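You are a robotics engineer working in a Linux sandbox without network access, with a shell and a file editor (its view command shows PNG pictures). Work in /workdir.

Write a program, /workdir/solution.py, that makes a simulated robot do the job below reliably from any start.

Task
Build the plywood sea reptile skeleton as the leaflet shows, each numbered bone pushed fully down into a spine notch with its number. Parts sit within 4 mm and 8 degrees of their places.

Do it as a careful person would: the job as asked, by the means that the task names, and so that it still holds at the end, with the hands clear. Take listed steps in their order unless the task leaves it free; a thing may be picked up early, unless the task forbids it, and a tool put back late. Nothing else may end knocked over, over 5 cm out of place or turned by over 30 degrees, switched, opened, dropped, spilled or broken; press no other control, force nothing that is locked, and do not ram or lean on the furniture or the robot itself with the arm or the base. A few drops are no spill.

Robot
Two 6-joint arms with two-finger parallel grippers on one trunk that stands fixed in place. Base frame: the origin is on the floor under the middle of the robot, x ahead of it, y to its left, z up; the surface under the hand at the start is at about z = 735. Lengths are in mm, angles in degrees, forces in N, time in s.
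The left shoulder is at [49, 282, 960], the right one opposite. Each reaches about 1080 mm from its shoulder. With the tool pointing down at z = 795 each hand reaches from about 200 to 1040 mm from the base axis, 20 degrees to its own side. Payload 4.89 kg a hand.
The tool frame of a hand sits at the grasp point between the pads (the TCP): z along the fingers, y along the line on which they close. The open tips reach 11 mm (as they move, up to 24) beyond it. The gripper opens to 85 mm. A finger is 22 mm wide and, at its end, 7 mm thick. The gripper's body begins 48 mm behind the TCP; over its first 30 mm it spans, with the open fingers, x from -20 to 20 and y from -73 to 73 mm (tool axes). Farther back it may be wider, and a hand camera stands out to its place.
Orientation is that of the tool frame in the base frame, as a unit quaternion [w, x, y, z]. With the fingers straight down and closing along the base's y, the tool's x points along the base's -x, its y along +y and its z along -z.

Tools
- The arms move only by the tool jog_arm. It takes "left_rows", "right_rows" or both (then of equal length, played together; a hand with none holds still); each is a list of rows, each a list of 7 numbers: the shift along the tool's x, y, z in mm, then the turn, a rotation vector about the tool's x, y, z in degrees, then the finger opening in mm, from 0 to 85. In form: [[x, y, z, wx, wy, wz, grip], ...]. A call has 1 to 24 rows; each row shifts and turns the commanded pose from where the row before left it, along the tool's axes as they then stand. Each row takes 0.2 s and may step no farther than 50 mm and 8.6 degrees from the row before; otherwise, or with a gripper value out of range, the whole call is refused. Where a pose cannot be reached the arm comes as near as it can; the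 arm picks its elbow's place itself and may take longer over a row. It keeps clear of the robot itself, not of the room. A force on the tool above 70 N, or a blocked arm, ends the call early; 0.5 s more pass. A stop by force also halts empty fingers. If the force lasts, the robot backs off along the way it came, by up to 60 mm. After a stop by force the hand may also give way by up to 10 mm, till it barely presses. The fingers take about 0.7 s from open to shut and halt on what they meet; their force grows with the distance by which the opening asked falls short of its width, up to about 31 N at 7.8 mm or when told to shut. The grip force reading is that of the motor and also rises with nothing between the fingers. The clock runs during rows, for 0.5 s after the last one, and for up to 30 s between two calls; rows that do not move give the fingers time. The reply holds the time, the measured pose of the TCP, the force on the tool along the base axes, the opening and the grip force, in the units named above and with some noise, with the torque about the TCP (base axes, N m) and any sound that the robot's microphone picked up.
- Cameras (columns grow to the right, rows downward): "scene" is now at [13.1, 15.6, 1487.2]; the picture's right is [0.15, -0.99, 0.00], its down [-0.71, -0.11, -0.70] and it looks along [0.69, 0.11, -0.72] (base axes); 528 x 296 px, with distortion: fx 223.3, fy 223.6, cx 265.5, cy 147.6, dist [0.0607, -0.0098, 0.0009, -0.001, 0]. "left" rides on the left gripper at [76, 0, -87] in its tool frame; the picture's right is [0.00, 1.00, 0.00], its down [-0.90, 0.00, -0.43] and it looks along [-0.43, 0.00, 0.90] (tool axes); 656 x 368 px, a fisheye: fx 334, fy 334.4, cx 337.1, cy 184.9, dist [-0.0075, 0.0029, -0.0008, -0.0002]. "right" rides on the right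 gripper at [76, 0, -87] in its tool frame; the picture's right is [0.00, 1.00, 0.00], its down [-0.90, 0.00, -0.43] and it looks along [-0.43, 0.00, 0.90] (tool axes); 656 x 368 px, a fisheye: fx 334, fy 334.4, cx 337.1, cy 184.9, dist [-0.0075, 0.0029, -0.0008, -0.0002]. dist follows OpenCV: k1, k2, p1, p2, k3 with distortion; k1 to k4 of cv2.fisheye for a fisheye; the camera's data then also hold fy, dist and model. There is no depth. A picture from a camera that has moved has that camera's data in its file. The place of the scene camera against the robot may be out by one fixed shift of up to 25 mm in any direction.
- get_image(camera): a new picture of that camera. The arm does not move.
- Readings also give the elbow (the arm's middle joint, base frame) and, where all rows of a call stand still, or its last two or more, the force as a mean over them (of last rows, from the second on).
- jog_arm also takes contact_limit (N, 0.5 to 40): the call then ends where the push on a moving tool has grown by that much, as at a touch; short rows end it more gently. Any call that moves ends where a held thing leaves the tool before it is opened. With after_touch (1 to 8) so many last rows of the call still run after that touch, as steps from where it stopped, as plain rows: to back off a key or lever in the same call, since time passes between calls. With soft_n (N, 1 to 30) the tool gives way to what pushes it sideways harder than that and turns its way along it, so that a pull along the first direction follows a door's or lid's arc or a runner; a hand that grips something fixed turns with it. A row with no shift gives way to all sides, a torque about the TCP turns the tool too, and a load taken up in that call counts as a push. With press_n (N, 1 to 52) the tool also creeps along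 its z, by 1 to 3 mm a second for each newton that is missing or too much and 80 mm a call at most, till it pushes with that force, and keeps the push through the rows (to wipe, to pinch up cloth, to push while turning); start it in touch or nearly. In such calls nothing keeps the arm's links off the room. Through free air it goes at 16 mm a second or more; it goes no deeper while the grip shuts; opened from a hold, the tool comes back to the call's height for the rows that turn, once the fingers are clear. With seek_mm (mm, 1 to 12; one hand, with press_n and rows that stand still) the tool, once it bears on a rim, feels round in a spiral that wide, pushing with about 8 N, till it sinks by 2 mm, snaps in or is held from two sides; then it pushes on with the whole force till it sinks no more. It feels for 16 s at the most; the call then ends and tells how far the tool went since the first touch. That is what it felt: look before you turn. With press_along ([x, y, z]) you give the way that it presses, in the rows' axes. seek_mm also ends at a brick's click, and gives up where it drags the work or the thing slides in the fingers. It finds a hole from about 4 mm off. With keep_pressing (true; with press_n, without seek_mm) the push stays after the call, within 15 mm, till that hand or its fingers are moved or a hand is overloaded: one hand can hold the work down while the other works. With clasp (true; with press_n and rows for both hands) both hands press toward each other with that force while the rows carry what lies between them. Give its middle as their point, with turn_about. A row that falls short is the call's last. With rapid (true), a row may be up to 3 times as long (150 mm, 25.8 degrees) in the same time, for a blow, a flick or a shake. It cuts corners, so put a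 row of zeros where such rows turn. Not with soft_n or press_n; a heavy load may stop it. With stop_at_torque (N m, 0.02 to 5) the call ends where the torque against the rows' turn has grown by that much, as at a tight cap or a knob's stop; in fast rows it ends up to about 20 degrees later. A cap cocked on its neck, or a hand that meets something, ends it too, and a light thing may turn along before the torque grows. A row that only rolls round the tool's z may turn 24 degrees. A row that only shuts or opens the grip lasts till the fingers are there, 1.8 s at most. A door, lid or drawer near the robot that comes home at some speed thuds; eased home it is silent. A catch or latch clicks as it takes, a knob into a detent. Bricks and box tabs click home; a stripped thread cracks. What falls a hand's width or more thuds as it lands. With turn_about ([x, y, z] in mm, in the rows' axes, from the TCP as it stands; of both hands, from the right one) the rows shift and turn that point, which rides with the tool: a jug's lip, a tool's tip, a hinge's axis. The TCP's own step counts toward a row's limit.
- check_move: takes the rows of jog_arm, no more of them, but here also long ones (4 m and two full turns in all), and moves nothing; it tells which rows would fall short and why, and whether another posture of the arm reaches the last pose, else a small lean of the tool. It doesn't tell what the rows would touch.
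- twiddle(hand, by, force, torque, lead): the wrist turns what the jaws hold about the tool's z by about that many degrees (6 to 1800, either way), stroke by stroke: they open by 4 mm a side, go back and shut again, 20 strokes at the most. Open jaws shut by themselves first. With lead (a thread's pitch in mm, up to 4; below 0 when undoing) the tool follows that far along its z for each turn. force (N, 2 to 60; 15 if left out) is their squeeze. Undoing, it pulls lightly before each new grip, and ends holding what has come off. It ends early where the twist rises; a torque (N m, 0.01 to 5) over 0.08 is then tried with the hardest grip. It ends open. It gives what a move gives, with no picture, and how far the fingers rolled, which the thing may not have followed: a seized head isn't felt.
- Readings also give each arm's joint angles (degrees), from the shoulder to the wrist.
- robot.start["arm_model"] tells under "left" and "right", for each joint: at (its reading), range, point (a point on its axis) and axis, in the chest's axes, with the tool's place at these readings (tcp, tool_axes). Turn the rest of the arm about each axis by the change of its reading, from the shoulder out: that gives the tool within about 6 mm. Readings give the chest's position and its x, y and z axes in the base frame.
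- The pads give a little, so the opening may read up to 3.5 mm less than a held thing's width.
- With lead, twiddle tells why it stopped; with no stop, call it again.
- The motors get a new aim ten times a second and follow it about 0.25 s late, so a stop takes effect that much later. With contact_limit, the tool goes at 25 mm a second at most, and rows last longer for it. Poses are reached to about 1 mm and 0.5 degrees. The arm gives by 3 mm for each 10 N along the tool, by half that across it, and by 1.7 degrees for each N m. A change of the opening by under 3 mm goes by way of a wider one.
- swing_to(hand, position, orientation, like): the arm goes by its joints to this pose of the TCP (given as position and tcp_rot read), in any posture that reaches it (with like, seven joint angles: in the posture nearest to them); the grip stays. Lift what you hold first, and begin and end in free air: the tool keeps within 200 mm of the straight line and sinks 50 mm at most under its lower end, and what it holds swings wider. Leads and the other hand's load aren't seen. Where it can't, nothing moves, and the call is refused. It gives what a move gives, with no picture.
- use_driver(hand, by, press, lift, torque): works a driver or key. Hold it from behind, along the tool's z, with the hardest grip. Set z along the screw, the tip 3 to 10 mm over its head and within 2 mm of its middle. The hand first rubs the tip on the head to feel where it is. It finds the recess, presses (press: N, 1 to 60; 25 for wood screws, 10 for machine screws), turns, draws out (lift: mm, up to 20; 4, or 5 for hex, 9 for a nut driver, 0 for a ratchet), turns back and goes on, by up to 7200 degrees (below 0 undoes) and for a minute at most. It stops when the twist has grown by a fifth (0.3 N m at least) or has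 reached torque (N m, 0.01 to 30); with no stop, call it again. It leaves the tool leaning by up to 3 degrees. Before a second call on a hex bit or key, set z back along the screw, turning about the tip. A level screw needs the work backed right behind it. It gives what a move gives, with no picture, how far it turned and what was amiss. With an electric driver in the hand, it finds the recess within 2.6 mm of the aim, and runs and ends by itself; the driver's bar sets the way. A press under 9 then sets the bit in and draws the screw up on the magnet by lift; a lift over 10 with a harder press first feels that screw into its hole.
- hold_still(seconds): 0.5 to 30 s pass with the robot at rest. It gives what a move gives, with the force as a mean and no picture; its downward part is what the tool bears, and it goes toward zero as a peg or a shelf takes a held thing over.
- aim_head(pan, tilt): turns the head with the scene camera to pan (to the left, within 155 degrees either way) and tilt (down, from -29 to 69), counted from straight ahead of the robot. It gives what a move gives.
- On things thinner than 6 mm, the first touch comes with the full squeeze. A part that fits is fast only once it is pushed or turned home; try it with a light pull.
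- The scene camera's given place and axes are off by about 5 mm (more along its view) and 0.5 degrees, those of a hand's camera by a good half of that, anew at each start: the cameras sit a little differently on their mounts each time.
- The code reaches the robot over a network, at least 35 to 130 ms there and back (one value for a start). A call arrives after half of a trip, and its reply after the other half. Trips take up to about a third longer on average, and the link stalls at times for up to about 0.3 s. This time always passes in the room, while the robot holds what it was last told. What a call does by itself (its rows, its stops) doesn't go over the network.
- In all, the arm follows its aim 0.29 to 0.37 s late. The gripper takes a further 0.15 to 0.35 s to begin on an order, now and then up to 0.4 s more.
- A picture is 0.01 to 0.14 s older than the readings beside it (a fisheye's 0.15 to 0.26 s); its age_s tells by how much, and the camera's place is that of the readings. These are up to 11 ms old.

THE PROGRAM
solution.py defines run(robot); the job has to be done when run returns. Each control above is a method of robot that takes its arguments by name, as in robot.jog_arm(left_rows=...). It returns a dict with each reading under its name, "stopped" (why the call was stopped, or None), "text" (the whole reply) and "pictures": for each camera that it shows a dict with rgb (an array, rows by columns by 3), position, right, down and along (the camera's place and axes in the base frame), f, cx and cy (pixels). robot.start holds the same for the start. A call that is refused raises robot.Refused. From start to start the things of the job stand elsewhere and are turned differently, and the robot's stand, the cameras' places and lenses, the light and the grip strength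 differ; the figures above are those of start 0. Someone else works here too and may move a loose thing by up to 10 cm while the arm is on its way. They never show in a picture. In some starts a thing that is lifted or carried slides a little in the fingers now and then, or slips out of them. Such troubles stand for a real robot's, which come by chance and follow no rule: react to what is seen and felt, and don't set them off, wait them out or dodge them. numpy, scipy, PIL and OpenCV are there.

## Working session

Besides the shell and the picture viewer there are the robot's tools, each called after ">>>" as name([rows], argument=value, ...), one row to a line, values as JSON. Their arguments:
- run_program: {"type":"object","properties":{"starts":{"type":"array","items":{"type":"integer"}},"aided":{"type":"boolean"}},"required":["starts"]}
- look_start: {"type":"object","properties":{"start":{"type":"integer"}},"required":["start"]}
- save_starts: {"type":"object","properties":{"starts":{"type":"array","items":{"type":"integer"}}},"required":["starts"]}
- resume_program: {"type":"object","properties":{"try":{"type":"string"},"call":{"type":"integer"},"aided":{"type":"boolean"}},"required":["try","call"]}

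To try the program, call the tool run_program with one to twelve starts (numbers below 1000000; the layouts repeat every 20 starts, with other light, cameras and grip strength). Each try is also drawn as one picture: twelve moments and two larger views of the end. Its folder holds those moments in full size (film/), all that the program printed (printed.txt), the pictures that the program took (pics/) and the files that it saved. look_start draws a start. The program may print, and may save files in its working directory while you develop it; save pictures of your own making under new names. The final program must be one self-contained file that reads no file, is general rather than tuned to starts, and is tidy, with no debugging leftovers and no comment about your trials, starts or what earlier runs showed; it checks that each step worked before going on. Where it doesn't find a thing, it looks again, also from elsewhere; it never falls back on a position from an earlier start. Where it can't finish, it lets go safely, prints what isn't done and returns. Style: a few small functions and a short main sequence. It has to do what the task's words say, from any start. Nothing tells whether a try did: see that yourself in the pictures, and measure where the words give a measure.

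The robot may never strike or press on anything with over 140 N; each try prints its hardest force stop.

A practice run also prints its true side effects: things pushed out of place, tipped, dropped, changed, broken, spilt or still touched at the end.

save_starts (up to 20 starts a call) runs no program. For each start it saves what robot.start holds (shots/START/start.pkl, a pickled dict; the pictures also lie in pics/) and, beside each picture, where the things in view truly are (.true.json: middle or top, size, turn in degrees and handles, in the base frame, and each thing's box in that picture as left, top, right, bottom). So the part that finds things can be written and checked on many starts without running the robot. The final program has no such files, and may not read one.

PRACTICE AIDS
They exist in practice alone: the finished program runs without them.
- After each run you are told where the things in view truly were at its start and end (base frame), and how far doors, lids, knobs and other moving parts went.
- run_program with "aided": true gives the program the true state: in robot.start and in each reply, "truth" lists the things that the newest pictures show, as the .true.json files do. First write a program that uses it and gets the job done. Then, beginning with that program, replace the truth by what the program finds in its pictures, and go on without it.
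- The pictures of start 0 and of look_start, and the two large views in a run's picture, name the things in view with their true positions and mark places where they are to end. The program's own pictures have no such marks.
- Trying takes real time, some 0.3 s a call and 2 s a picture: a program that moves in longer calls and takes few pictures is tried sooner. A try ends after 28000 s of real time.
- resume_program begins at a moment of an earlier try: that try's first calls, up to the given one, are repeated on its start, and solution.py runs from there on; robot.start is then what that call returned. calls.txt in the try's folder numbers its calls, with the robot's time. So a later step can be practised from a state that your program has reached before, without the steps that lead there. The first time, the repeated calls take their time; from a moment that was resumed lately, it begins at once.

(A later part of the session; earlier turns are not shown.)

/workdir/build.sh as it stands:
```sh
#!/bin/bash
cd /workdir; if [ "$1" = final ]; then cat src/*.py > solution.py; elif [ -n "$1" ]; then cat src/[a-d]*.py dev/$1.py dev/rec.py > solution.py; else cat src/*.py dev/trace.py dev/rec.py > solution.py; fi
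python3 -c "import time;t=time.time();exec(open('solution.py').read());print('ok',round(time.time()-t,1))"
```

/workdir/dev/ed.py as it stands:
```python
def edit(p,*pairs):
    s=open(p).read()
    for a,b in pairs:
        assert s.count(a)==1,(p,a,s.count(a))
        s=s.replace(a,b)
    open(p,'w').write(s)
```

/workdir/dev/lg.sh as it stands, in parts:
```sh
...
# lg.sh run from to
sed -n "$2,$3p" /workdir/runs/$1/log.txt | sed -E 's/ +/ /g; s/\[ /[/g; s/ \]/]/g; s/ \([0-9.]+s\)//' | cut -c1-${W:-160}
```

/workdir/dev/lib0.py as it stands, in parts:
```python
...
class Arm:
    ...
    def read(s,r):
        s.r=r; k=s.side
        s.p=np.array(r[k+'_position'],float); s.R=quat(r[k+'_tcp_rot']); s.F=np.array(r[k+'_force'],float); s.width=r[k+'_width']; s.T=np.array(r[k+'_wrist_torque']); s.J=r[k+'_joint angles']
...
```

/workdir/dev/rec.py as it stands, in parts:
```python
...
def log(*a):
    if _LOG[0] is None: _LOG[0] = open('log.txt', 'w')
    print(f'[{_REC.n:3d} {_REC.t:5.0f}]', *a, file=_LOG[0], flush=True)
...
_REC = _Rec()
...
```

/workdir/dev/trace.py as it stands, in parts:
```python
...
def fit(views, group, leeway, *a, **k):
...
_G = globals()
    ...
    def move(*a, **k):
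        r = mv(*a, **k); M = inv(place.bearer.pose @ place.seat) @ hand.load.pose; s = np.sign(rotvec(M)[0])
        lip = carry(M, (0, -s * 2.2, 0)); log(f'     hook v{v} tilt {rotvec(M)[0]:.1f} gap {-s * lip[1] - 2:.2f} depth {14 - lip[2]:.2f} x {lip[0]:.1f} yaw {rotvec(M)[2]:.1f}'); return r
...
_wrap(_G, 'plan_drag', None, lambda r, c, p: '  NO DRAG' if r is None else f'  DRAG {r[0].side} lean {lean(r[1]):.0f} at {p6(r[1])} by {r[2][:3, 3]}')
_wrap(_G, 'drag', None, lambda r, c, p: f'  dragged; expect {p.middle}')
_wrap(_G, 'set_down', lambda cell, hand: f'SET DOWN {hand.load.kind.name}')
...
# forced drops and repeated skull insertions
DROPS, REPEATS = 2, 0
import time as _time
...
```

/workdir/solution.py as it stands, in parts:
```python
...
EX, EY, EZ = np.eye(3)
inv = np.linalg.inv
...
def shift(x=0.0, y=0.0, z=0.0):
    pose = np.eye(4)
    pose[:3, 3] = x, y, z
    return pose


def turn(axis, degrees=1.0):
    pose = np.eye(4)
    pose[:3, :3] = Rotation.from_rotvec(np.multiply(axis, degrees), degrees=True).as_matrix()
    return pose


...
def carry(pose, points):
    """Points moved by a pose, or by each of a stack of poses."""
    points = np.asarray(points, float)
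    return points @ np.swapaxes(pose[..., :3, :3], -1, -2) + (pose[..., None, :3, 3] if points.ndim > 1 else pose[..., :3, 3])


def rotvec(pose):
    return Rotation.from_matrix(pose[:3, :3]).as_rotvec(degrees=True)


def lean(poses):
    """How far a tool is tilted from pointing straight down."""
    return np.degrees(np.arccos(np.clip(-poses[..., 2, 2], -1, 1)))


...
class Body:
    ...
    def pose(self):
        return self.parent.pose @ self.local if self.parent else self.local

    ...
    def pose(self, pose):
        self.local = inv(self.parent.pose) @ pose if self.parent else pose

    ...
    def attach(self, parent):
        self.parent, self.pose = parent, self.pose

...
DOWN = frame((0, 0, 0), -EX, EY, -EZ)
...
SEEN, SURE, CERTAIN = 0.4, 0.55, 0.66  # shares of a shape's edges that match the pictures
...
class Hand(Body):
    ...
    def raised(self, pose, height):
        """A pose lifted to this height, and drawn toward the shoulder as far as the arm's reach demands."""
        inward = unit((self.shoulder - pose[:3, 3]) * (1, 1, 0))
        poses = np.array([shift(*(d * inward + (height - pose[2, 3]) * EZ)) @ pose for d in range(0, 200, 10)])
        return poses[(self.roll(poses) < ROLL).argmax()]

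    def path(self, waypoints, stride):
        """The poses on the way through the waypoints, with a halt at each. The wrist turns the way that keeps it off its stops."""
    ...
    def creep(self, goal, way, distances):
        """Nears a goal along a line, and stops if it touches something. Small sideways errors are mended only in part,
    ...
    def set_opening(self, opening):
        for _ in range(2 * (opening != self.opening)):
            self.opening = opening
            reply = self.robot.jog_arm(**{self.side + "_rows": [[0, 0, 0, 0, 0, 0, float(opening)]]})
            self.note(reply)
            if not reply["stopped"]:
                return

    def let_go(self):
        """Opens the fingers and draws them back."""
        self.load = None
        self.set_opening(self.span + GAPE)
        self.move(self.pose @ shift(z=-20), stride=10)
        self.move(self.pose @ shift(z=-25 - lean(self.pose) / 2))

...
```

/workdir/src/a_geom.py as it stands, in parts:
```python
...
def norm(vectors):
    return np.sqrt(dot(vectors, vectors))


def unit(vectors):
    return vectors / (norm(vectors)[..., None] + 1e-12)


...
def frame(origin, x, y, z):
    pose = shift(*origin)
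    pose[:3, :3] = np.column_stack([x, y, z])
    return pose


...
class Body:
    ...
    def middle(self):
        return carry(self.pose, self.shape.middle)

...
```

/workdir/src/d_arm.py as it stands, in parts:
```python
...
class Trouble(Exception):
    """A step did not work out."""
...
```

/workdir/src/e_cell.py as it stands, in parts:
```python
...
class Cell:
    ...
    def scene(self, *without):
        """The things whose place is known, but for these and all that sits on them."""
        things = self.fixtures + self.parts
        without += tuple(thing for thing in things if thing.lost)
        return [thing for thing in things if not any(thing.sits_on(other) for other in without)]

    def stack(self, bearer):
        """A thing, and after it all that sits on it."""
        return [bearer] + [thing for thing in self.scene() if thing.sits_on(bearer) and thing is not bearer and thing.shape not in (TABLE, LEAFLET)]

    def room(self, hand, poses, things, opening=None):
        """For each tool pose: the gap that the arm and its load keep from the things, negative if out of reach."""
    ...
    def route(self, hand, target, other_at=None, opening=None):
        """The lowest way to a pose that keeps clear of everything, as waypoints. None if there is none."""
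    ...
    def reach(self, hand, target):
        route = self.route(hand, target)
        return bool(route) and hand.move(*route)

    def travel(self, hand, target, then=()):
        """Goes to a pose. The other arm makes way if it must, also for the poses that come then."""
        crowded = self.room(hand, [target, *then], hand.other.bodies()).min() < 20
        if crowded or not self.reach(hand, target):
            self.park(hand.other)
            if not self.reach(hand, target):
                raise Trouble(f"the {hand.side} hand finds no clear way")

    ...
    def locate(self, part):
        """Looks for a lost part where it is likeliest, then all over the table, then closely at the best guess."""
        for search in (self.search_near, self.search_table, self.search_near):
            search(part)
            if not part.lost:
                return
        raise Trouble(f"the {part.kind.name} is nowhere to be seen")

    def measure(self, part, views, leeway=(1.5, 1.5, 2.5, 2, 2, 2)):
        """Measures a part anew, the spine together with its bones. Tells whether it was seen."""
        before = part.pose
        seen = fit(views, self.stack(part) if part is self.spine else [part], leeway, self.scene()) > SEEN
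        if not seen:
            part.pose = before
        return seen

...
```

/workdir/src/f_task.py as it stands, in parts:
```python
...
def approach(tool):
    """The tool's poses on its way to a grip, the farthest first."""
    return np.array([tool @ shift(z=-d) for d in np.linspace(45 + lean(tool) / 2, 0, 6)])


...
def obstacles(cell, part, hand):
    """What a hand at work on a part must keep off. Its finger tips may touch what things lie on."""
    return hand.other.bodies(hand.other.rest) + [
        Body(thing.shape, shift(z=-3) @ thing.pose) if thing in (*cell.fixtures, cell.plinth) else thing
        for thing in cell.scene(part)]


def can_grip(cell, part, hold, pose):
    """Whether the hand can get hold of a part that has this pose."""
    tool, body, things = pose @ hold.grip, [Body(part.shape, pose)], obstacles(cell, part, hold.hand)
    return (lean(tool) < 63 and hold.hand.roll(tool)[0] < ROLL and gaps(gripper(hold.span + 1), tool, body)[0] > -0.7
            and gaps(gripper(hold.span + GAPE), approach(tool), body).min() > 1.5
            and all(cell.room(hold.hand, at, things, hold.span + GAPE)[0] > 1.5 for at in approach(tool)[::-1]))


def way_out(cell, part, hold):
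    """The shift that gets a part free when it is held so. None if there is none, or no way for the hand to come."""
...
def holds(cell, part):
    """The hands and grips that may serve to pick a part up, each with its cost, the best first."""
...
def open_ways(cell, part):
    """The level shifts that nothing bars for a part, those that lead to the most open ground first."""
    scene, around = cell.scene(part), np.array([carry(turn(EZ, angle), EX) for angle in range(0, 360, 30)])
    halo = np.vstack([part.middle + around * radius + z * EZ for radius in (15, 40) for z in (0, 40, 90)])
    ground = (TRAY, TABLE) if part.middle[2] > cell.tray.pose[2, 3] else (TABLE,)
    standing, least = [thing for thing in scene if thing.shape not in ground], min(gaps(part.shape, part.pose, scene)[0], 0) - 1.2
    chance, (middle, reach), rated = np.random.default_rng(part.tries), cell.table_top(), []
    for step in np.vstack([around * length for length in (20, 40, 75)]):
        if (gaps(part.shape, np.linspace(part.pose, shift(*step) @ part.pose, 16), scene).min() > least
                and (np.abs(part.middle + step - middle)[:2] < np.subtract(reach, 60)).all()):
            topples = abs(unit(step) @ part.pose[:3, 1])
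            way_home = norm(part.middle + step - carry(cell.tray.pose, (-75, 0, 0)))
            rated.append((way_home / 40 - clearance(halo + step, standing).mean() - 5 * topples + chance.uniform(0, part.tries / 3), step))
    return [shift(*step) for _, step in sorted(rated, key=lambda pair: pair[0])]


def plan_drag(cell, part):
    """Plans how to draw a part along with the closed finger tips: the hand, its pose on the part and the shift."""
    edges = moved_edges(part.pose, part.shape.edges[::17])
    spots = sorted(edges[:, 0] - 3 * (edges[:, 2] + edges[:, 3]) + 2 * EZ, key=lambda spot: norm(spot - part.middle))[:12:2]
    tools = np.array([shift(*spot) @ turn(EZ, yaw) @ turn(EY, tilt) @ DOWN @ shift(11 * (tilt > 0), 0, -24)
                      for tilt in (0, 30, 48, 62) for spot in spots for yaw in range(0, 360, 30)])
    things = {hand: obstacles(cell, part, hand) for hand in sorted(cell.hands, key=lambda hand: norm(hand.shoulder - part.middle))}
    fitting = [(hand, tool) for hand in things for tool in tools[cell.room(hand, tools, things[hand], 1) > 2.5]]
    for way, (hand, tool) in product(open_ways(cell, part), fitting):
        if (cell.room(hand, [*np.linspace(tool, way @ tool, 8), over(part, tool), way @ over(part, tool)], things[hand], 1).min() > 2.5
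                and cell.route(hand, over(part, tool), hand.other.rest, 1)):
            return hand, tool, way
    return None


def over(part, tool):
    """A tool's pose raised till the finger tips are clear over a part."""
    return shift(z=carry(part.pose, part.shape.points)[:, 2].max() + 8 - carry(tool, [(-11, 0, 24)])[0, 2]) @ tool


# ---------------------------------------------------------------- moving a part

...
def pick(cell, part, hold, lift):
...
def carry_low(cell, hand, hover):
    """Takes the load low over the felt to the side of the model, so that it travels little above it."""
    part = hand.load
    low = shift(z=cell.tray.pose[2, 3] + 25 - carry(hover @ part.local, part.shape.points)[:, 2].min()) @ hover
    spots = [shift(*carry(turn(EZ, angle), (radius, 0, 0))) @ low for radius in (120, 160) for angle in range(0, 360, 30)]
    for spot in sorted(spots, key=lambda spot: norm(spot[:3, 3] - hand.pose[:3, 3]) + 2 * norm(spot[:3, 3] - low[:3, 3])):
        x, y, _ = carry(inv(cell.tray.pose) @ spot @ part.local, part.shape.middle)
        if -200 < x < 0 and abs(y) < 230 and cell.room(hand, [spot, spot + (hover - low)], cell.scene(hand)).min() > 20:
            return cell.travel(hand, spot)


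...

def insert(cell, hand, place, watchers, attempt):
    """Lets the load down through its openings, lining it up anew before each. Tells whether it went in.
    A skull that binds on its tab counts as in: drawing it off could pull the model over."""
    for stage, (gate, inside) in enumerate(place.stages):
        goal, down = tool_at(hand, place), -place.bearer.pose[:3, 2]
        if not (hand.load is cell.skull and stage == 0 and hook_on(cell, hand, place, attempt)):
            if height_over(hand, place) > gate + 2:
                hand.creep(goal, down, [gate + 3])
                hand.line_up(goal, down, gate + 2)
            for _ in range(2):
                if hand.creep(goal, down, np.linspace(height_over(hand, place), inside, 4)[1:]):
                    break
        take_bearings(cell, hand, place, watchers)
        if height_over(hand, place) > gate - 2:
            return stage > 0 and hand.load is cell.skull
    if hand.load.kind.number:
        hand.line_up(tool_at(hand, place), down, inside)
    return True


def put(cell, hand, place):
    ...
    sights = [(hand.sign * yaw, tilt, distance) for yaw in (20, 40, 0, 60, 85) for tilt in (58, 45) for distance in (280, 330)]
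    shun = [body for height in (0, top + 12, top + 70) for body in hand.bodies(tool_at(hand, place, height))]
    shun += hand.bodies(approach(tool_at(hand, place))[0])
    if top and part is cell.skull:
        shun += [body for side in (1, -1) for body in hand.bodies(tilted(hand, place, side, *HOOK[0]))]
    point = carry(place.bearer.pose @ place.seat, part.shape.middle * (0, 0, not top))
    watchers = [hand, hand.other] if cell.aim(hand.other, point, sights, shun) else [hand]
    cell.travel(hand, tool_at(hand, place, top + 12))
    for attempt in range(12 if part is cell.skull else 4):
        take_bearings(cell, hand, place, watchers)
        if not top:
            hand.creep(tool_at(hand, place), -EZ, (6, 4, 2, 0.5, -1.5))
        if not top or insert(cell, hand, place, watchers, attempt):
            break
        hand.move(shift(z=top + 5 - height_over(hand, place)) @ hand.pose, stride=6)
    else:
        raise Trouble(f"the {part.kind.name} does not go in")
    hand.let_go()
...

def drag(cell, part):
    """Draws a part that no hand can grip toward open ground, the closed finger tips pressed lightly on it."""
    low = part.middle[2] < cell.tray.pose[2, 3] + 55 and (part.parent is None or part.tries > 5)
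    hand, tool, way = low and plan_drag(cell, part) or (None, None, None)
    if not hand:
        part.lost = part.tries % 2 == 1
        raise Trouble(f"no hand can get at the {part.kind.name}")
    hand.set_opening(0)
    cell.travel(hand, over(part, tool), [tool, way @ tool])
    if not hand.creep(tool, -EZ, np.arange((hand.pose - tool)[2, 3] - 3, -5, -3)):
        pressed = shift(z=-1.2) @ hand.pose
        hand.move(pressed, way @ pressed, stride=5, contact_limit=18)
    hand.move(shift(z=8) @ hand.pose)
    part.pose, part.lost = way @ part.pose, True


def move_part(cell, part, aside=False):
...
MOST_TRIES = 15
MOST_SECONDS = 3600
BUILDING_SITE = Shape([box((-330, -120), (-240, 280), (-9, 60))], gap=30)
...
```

```bash
cd /workdir && python3 - <<'E'
import sys; sys.path.insert(0,'dev')
from ed import edit
edit('src/e_cell.py',('''        """Measures a part anew, the spine together with its bones. Tells whether it was seen."""
        before = part.pose
        seen = fit(views, self.stack(part) if part is self.spine else [part], leeway, self.scene()) > SEEN
''','''        """Measures a part anew: the spine together with its bones, the plinth as lying level. Tells whether it was seen."""
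        before, free = part.pose, (1, 1, 1, 0, 0, 1) if part is self.plinth and part.placed else 1
        seen = fit(views, self.stack(part) if part is self.spine else [part], np.multiply(leeway, free), self.scene()) > SEEN
'''))
edit('src/f_task.py',("""        if -200 < x < 0 and abs(y) < 230 and cell.room(hand, [spot, spot + (hover - low)], cell.scene(hand)).min() > 20:
""","""        if (-200 < x < 0 and abs(y) < 230 and cell.room(hand, [spot, spot + (hover - low)], cell.scene(hand)).min() > 20
                and cell.route(hand, spot, hand.other.rest)):
"""),
("""    for attempt in range(12 if part is cell.skull else 4):
""","""    for attempt, aside in enumerate((0,) * 12 if part is cell.skull else (0, 1, -1, 0)):
"""),
("insert(cell, hand, place, watchers, attempt):\n            break","insert(cell, hand, place._replace(seat=shift(y=aside) @ place.seat), watchers, attempt):\n            break"),
("MOST_SECONDS = 3600","MOST_SECONDS = 5400"))
edit('dev/trace.py',("DROPS, REPEATS = 2, 0","DROPS, REPEATS = 0, 0"))
E
cat > dev/e20.py <<'E'

def drag2(cell, part, mode):
    hand, tool, way = plan_drag(cell, part)
    if mode[1]:
        edges = tool @ shift(z=24); spot = edges[:3, 3]
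        for yaw in range(0, 360, 30):
            t = shift(*spot) @ turn(EZ, yaw) @ turn(EY, mode[1]) @ DOWN @ shift(11, 0, -24)
            if cell.room(hand, [t, way @ t, over(part, t)], obstacles(cell, part, hand), 1).min() > 2.5 and cell.route(hand, over(part, t), hand.other.rest, 1): tool = t; break
    hand.set_opening(0)
    cell.travel(hand, over(part, tool), [tool, way @ tool])
    before = part.pose
    if not hand.creep(tool, -EZ, np.arange((hand.pose - tool)[2, 3] - 3, -5, -3)):
        p0 = hand.pose
        if mode[0] == 'A':
            pressed = shift(z=-1.2) @ hand.pose
            hand.move(pressed, way @ pressed, stride=5, contact_limit=18)
        else:
            try: hand.move(way @ hand.pose, stride=4, press_n=4, press_along=(-hand.pose[2, :3]).tolist(), contact_limit=18)
            except cell.robot.Refused as e:
                log('REFUSED', e); hand.move(way @ hand.pose, stride=4, press_n=4, press_along=(-hand.pose[2, :3]).tolist())
        log('DRAGGED', mode, lean(tool), 'hand', (hand.pose - p0)[:3, 3], _REC.last[hand.side + '_force'], _REC.last['text'][:200].replace('\n', ' '))
    hand.move(shift(z=8) @ hand.pose)
    part.pose, part.lost = way @ part.pose, True
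    cell.reach(hand, hand.raised(hand.pose, hand.pose[2, 3] + 70))
    cell.locate(part)
    log('RESULT', part.kind.name, mode, 'wanted', way[:3, 3], 'got', part.middle - carry(before, part.shape.middle), 'turn', rotvec(part.pose @ inv(before)))

def build(cell):
    move_part(cell, cell.plinth)
    modes = [('A', 0), ('B', 0), ('A', 45), ('B', 45)]
    for k in np.random.default_rng(int(_time.time() * 1000) % 9999).choice([13, 14, 15, 7, 8, 11], 1):
        part = cell.parts[k]
        for cost, hold in holds(cell, part):
            if can_grip(cell, part, hold, part.pose):
                lift = way_out(cell, part, hold); break
        pick(cell, part, hold, lift); hand = hold.hand
        cell.travel(hand, shift(*(carry(cell.tray.pose, (-90, 60 * hand.sign, 50)) - part.middle)) @ hand.pose @ turn(EY, 0))
        hand.move(shift(*part.middle) @ turn(part.pose[:3, 0], 35) @ shift(*-part.middle) @ hand.pose)
        part.attach(None); part.lost = True; hand.let_go(); cell.locate(part)
        for mode in modes:
            part.tries += 3
            drag2(cell, part, mode)
E
cat src/*.py dev/trace.py dev/e20.py dev/rec.py > solution.py; python3 -c "exec(open('solution.py').read())"
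```

```text
(no output)
```

>>> run_program(starts=[44,46,48], aided=true)

```text
start 44: the program ran to its end; ended at 534 s after 310 calls; force stops 0; side effects: none; picture: runs/019_start44/film.png
truly, at the start (base frame, mm): dark plinth middle [623.0, 137.0, 756.0], turned -143.0 degrees; forked stand middle [903.0, 315.0, 795.0], turned -90.0 degrees; forked stand middle [904.0, 400.0, 795.0], turned -90.0 degrees; long spine middle [901.0, 21.0, 788.0], turned -90.0 degrees; neck bone middle [649.0, -283.0, 765.0], turned -90.0 degrees; neck bone middle [654.0, 402.0, 765.0], turned -90.0 degrees; neck bone middle [713.0, 307.0, 765.0], turned -90.0 degrees; flipper pair middle [838.0, 356.0, 778.0], turned -90.0 degrees; flipper pair middle [773.0, 356.0, 778.0], turned -90.0 degrees; smallest rib middle [708.0, -373.0, 775.0], turned -90.0 degrees; smallest rib middle [714.0, 402.0, 775.0], turned -90.0 degrees; small rib middle [774.0, -274.0, 779.0], turned -90.0 degrees; small rib middle [838.0, -369.0, 779.0], turned -90.0 degrees; large rib middle [774.0, -369.0, 784.0], turned -90.0 degrees; large rib middle [899.0, -265.0, 784.0], turned -90.0 degrees; largest rib middle [839.0, -259.0, 788.0], turned -90.0 degrees
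truly, at the end (base frame, mm): dark plinth middle [688.0, 17.0, 756.0], turned -91.0 degrees; forked stand middle [903.0, 315.0, 795.0], turned -90.0 degrees; forked stand middle [904.0, 400.0, 795.0], turned -90.0 degrees; long spine middle [901.0, 21.0, 788.0], turned -90.0 degrees; neck bone middle [649.0, -283.0, 765.0], turned -90.0 degrees; neck bone middle [654.0, 402.0, 765.0], turned -90.0 degrees; neck bone middle [713.0, 307.0, 765.0], turned -90.0 degrees; flipper pair middle [838.0, 356.0, 778.0], turned -90.0 degrees; flipper pair middle [773.0, 356.0, 778.0], turned -90.0 degrees; smallest rib middle [708.0, -373.0, 775.0], turned -90.0 degrees; smallest rib middle [714.0, 402.0, 775.0], turned -90.0 degrees; small rib middle [774.0, -274.0, 779.0], turned -90.0 degrees; small rib middle [838.0, -369.0, 779.0], turned -90.0 degrees; large rib middle [773.0, -369.0, 784.0], turned -90.0 degrees; large rib middle [899.0, -265.0, 784.0], turned -90.0 degrees; largest rib middle [839.0, -259.0, 788.0], turned -90.0 degrees
Not in place: stand, stand, spine, rib 5, rib 5, rib 6, rib 3, rib 3, rib 4, rib 4, flipper pair, flipper pair, tail bone, tail bone, neck bone, neck bone, neck bone, skull

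start 46: the program ran to its end; ended at 585 s after 323 calls; force stops 0; side effects: none; picture: runs/019_start46/film.png
truly, at the start (base frame, mm): dark plinth middle [475.0, 132.0, 756.0], turned 131.0 degrees; forked stand middle [745.0, 376.0, 795.0], turned -95.0 degrees; forked stand middle [752.0, 461.0, 795.0], turned -95.0 degrees; long spine middle [721.0, 83.0, 788.0], turned -95.0 degrees; neck bone middle [446.0, -201.0, 765.0], turned -95.0 degrees; neck bone middle [503.0, 482.0, 765.0], turned -95.0 degrees; neck bone middle [555.0, 382.0, 765.0], turned -95.0 degrees; flipper pair middle [684.0, 422.0, 778.0], turned -95.0 degrees; flipper pair middle [619.0, 427.0, 778.0], turned -95.0 degrees; smallest rib middle [498.0, -295.0, 775.0], turned -95.0 degrees; smallest rib middle [563.0, 477.0, 775.0], turned -95.0 degrees; small rib middle [571.0, -201.0, 779.0], turned -95.0 degrees; small rib middle [628.0, -301.0, 779.0], turned -95.0 degrees; large rib middle [563.0, -296.0, 784.0], turned -95.0 degrees; large rib middle [697.0, -202.0, 784.0], turned -95.0 degrees; largest rib middle [637.0, -192.0, 788.0], turned -95.0 degrees
truly, at the end (base frame, mm): dark plinth middle [509.0, 95.0, 756.0], turned 85.0 degrees; forked stand middle [745.0, 376.0, 795.0], turned -95.0 degrees; forked stand middle [752.0, 461.0, 795.0], turned -95.0 degrees; long spine middle [721.0, 83.0, 788.0], turned -95.0 degrees; neck bone middle [446.0, -201.0, 765.0], turned -95.0 degrees; neck bone middle [503.0, 482.0, 765.0], turned -95.0 degrees; neck bone middle [555.0, 382.0, 765.0], turned -95.0 degrees; flipper pair middle [684.0, 422.0, 778.0], turned -95.0 degrees; flipper pair middle [619.0, 427.0, 778.0], turned -95.0 degrees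; smallest rib middle [646.0, -67.0, 746.0], turned -84.0 degrees; smallest rib middle [563.0, 477.0, 775.0], turned -95.0 degrees; small rib middle [571.0, -201.0, 779.0], turned -95.0 degrees; small rib middle [628.0, -301.0, 779.0], turned -95.0 degrees; large rib middle [563.0, -296.0, 784.0], turned -95.0 degrees; large rib middle [697.0, -202.0, 784.0], turned -95.0 degrees; largest rib middle [637.0, -192.0, 788.0], turned -95.0 degrees
Not in place: stand, stand, spine, rib 5, rib 5, rib 6, rib 3, rib 3, rib 4, rib 4, flipper pair, flipper pair, tail bone, tail bone, neck bone, neck bone, neck bone, skull

start 48: the program ran to its end; ended at 579 s after 326 calls; force stops 0; side effects: none; picture: runs/019_start48/film.png
truly, at the start (base frame, mm): dark plinth middle [678.0, 174.0, 756.0], turned -103.0 degrees; forked stand middle [905.0, 400.0, 795.0], turned -90.0 degrees; forked stand middle [905.0, 485.0, 795.0], turned -90.0 degrees; long spine middle [905.0, 106.0, 788.0], turned -90.0 degrees; neck bone middle [655.0, -200.0, 765.0], turned -90.0 degrees; neck bone middle [655.0, 485.0, 765.0], turned -90.0 degrees; neck bone middle [715.0, 390.0, 765.0], turned -90.0 degrees; flipper pair middle [840.0, 440.0, 778.0], turned -90.0 degrees; flipper pair middle [775.0, 440.0, 778.0], turned -90.0 degrees; smallest rib middle [715.0, -290.0, 775.0], turned -90.0 degrees; smallest rib middle [715.0, 485.0, 775.0], turned -90.0 degrees; small rib middle [780.0, -190.0, 779.0], turned -90.0 degrees; small rib middle [845.0, -285.0, 779.0], turned -90.0 degrees; large rib middle [780.0, -285.0, 784.0], turned -90.0 degrees; large rib middle [905.0, -180.0, 784.0], turned -90.0 degrees; largest rib middle [845.0, -175.0, 788.0],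 turned -90.0 degrees
truly, at the end (base frame, mm): dark plinth middle [693.0, 101.0, 756.0], turned -90.0 degrees; forked stand middle [905.0, 400.0, 795.0], turned -90.0 degrees; forked stand middle [905.0, 485.0, 795.0], turned -90.0 degrees; long spine middle [905.0, 106.0, 788.0], turned -90.0 degrees; neck bone middle [655.0, -200.0, 765.0], turned -90.0 degrees; neck bone middle [655.0, 485.0, 765.0], turned -90.0 degrees; neck bone middle [715.0, 390.0, 765.0], turned -90.0 degrees; flipper pair middle [840.0, 440.0, 778.0], turned -90.0 degrees; flipper pair middle [842.0, 152.0, 746.0], turned -88.0 degrees; smallest rib middle [715.0, -290.0, 775.0], turned -90.0 degrees; smallest rib middle [715.0, 485.0, 775.0], turned -90.0 degrees; small rib middle [780.0, -190.0, 779.0], turned -90.0 degrees; small rib middle [845.0, -285.0, 779.0], turned -90.0 degrees; large rib middle [780.0, -285.0, 784.0], turned -90.0 degrees; large rib middle [905.0, -180.0, 784.0], turned -90.0 degrees; largest rib middle [845.0, -175.0, 788.0], turned -90.0 degrees
Not in place: stand, stand, spine, rib 5, rib 5, rib 6, rib 3, rib 3, rib 4, rib 4, flipper pair, flipper pair, tail bone, tail bone, neck bone, neck bone, neck bone, skull
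```

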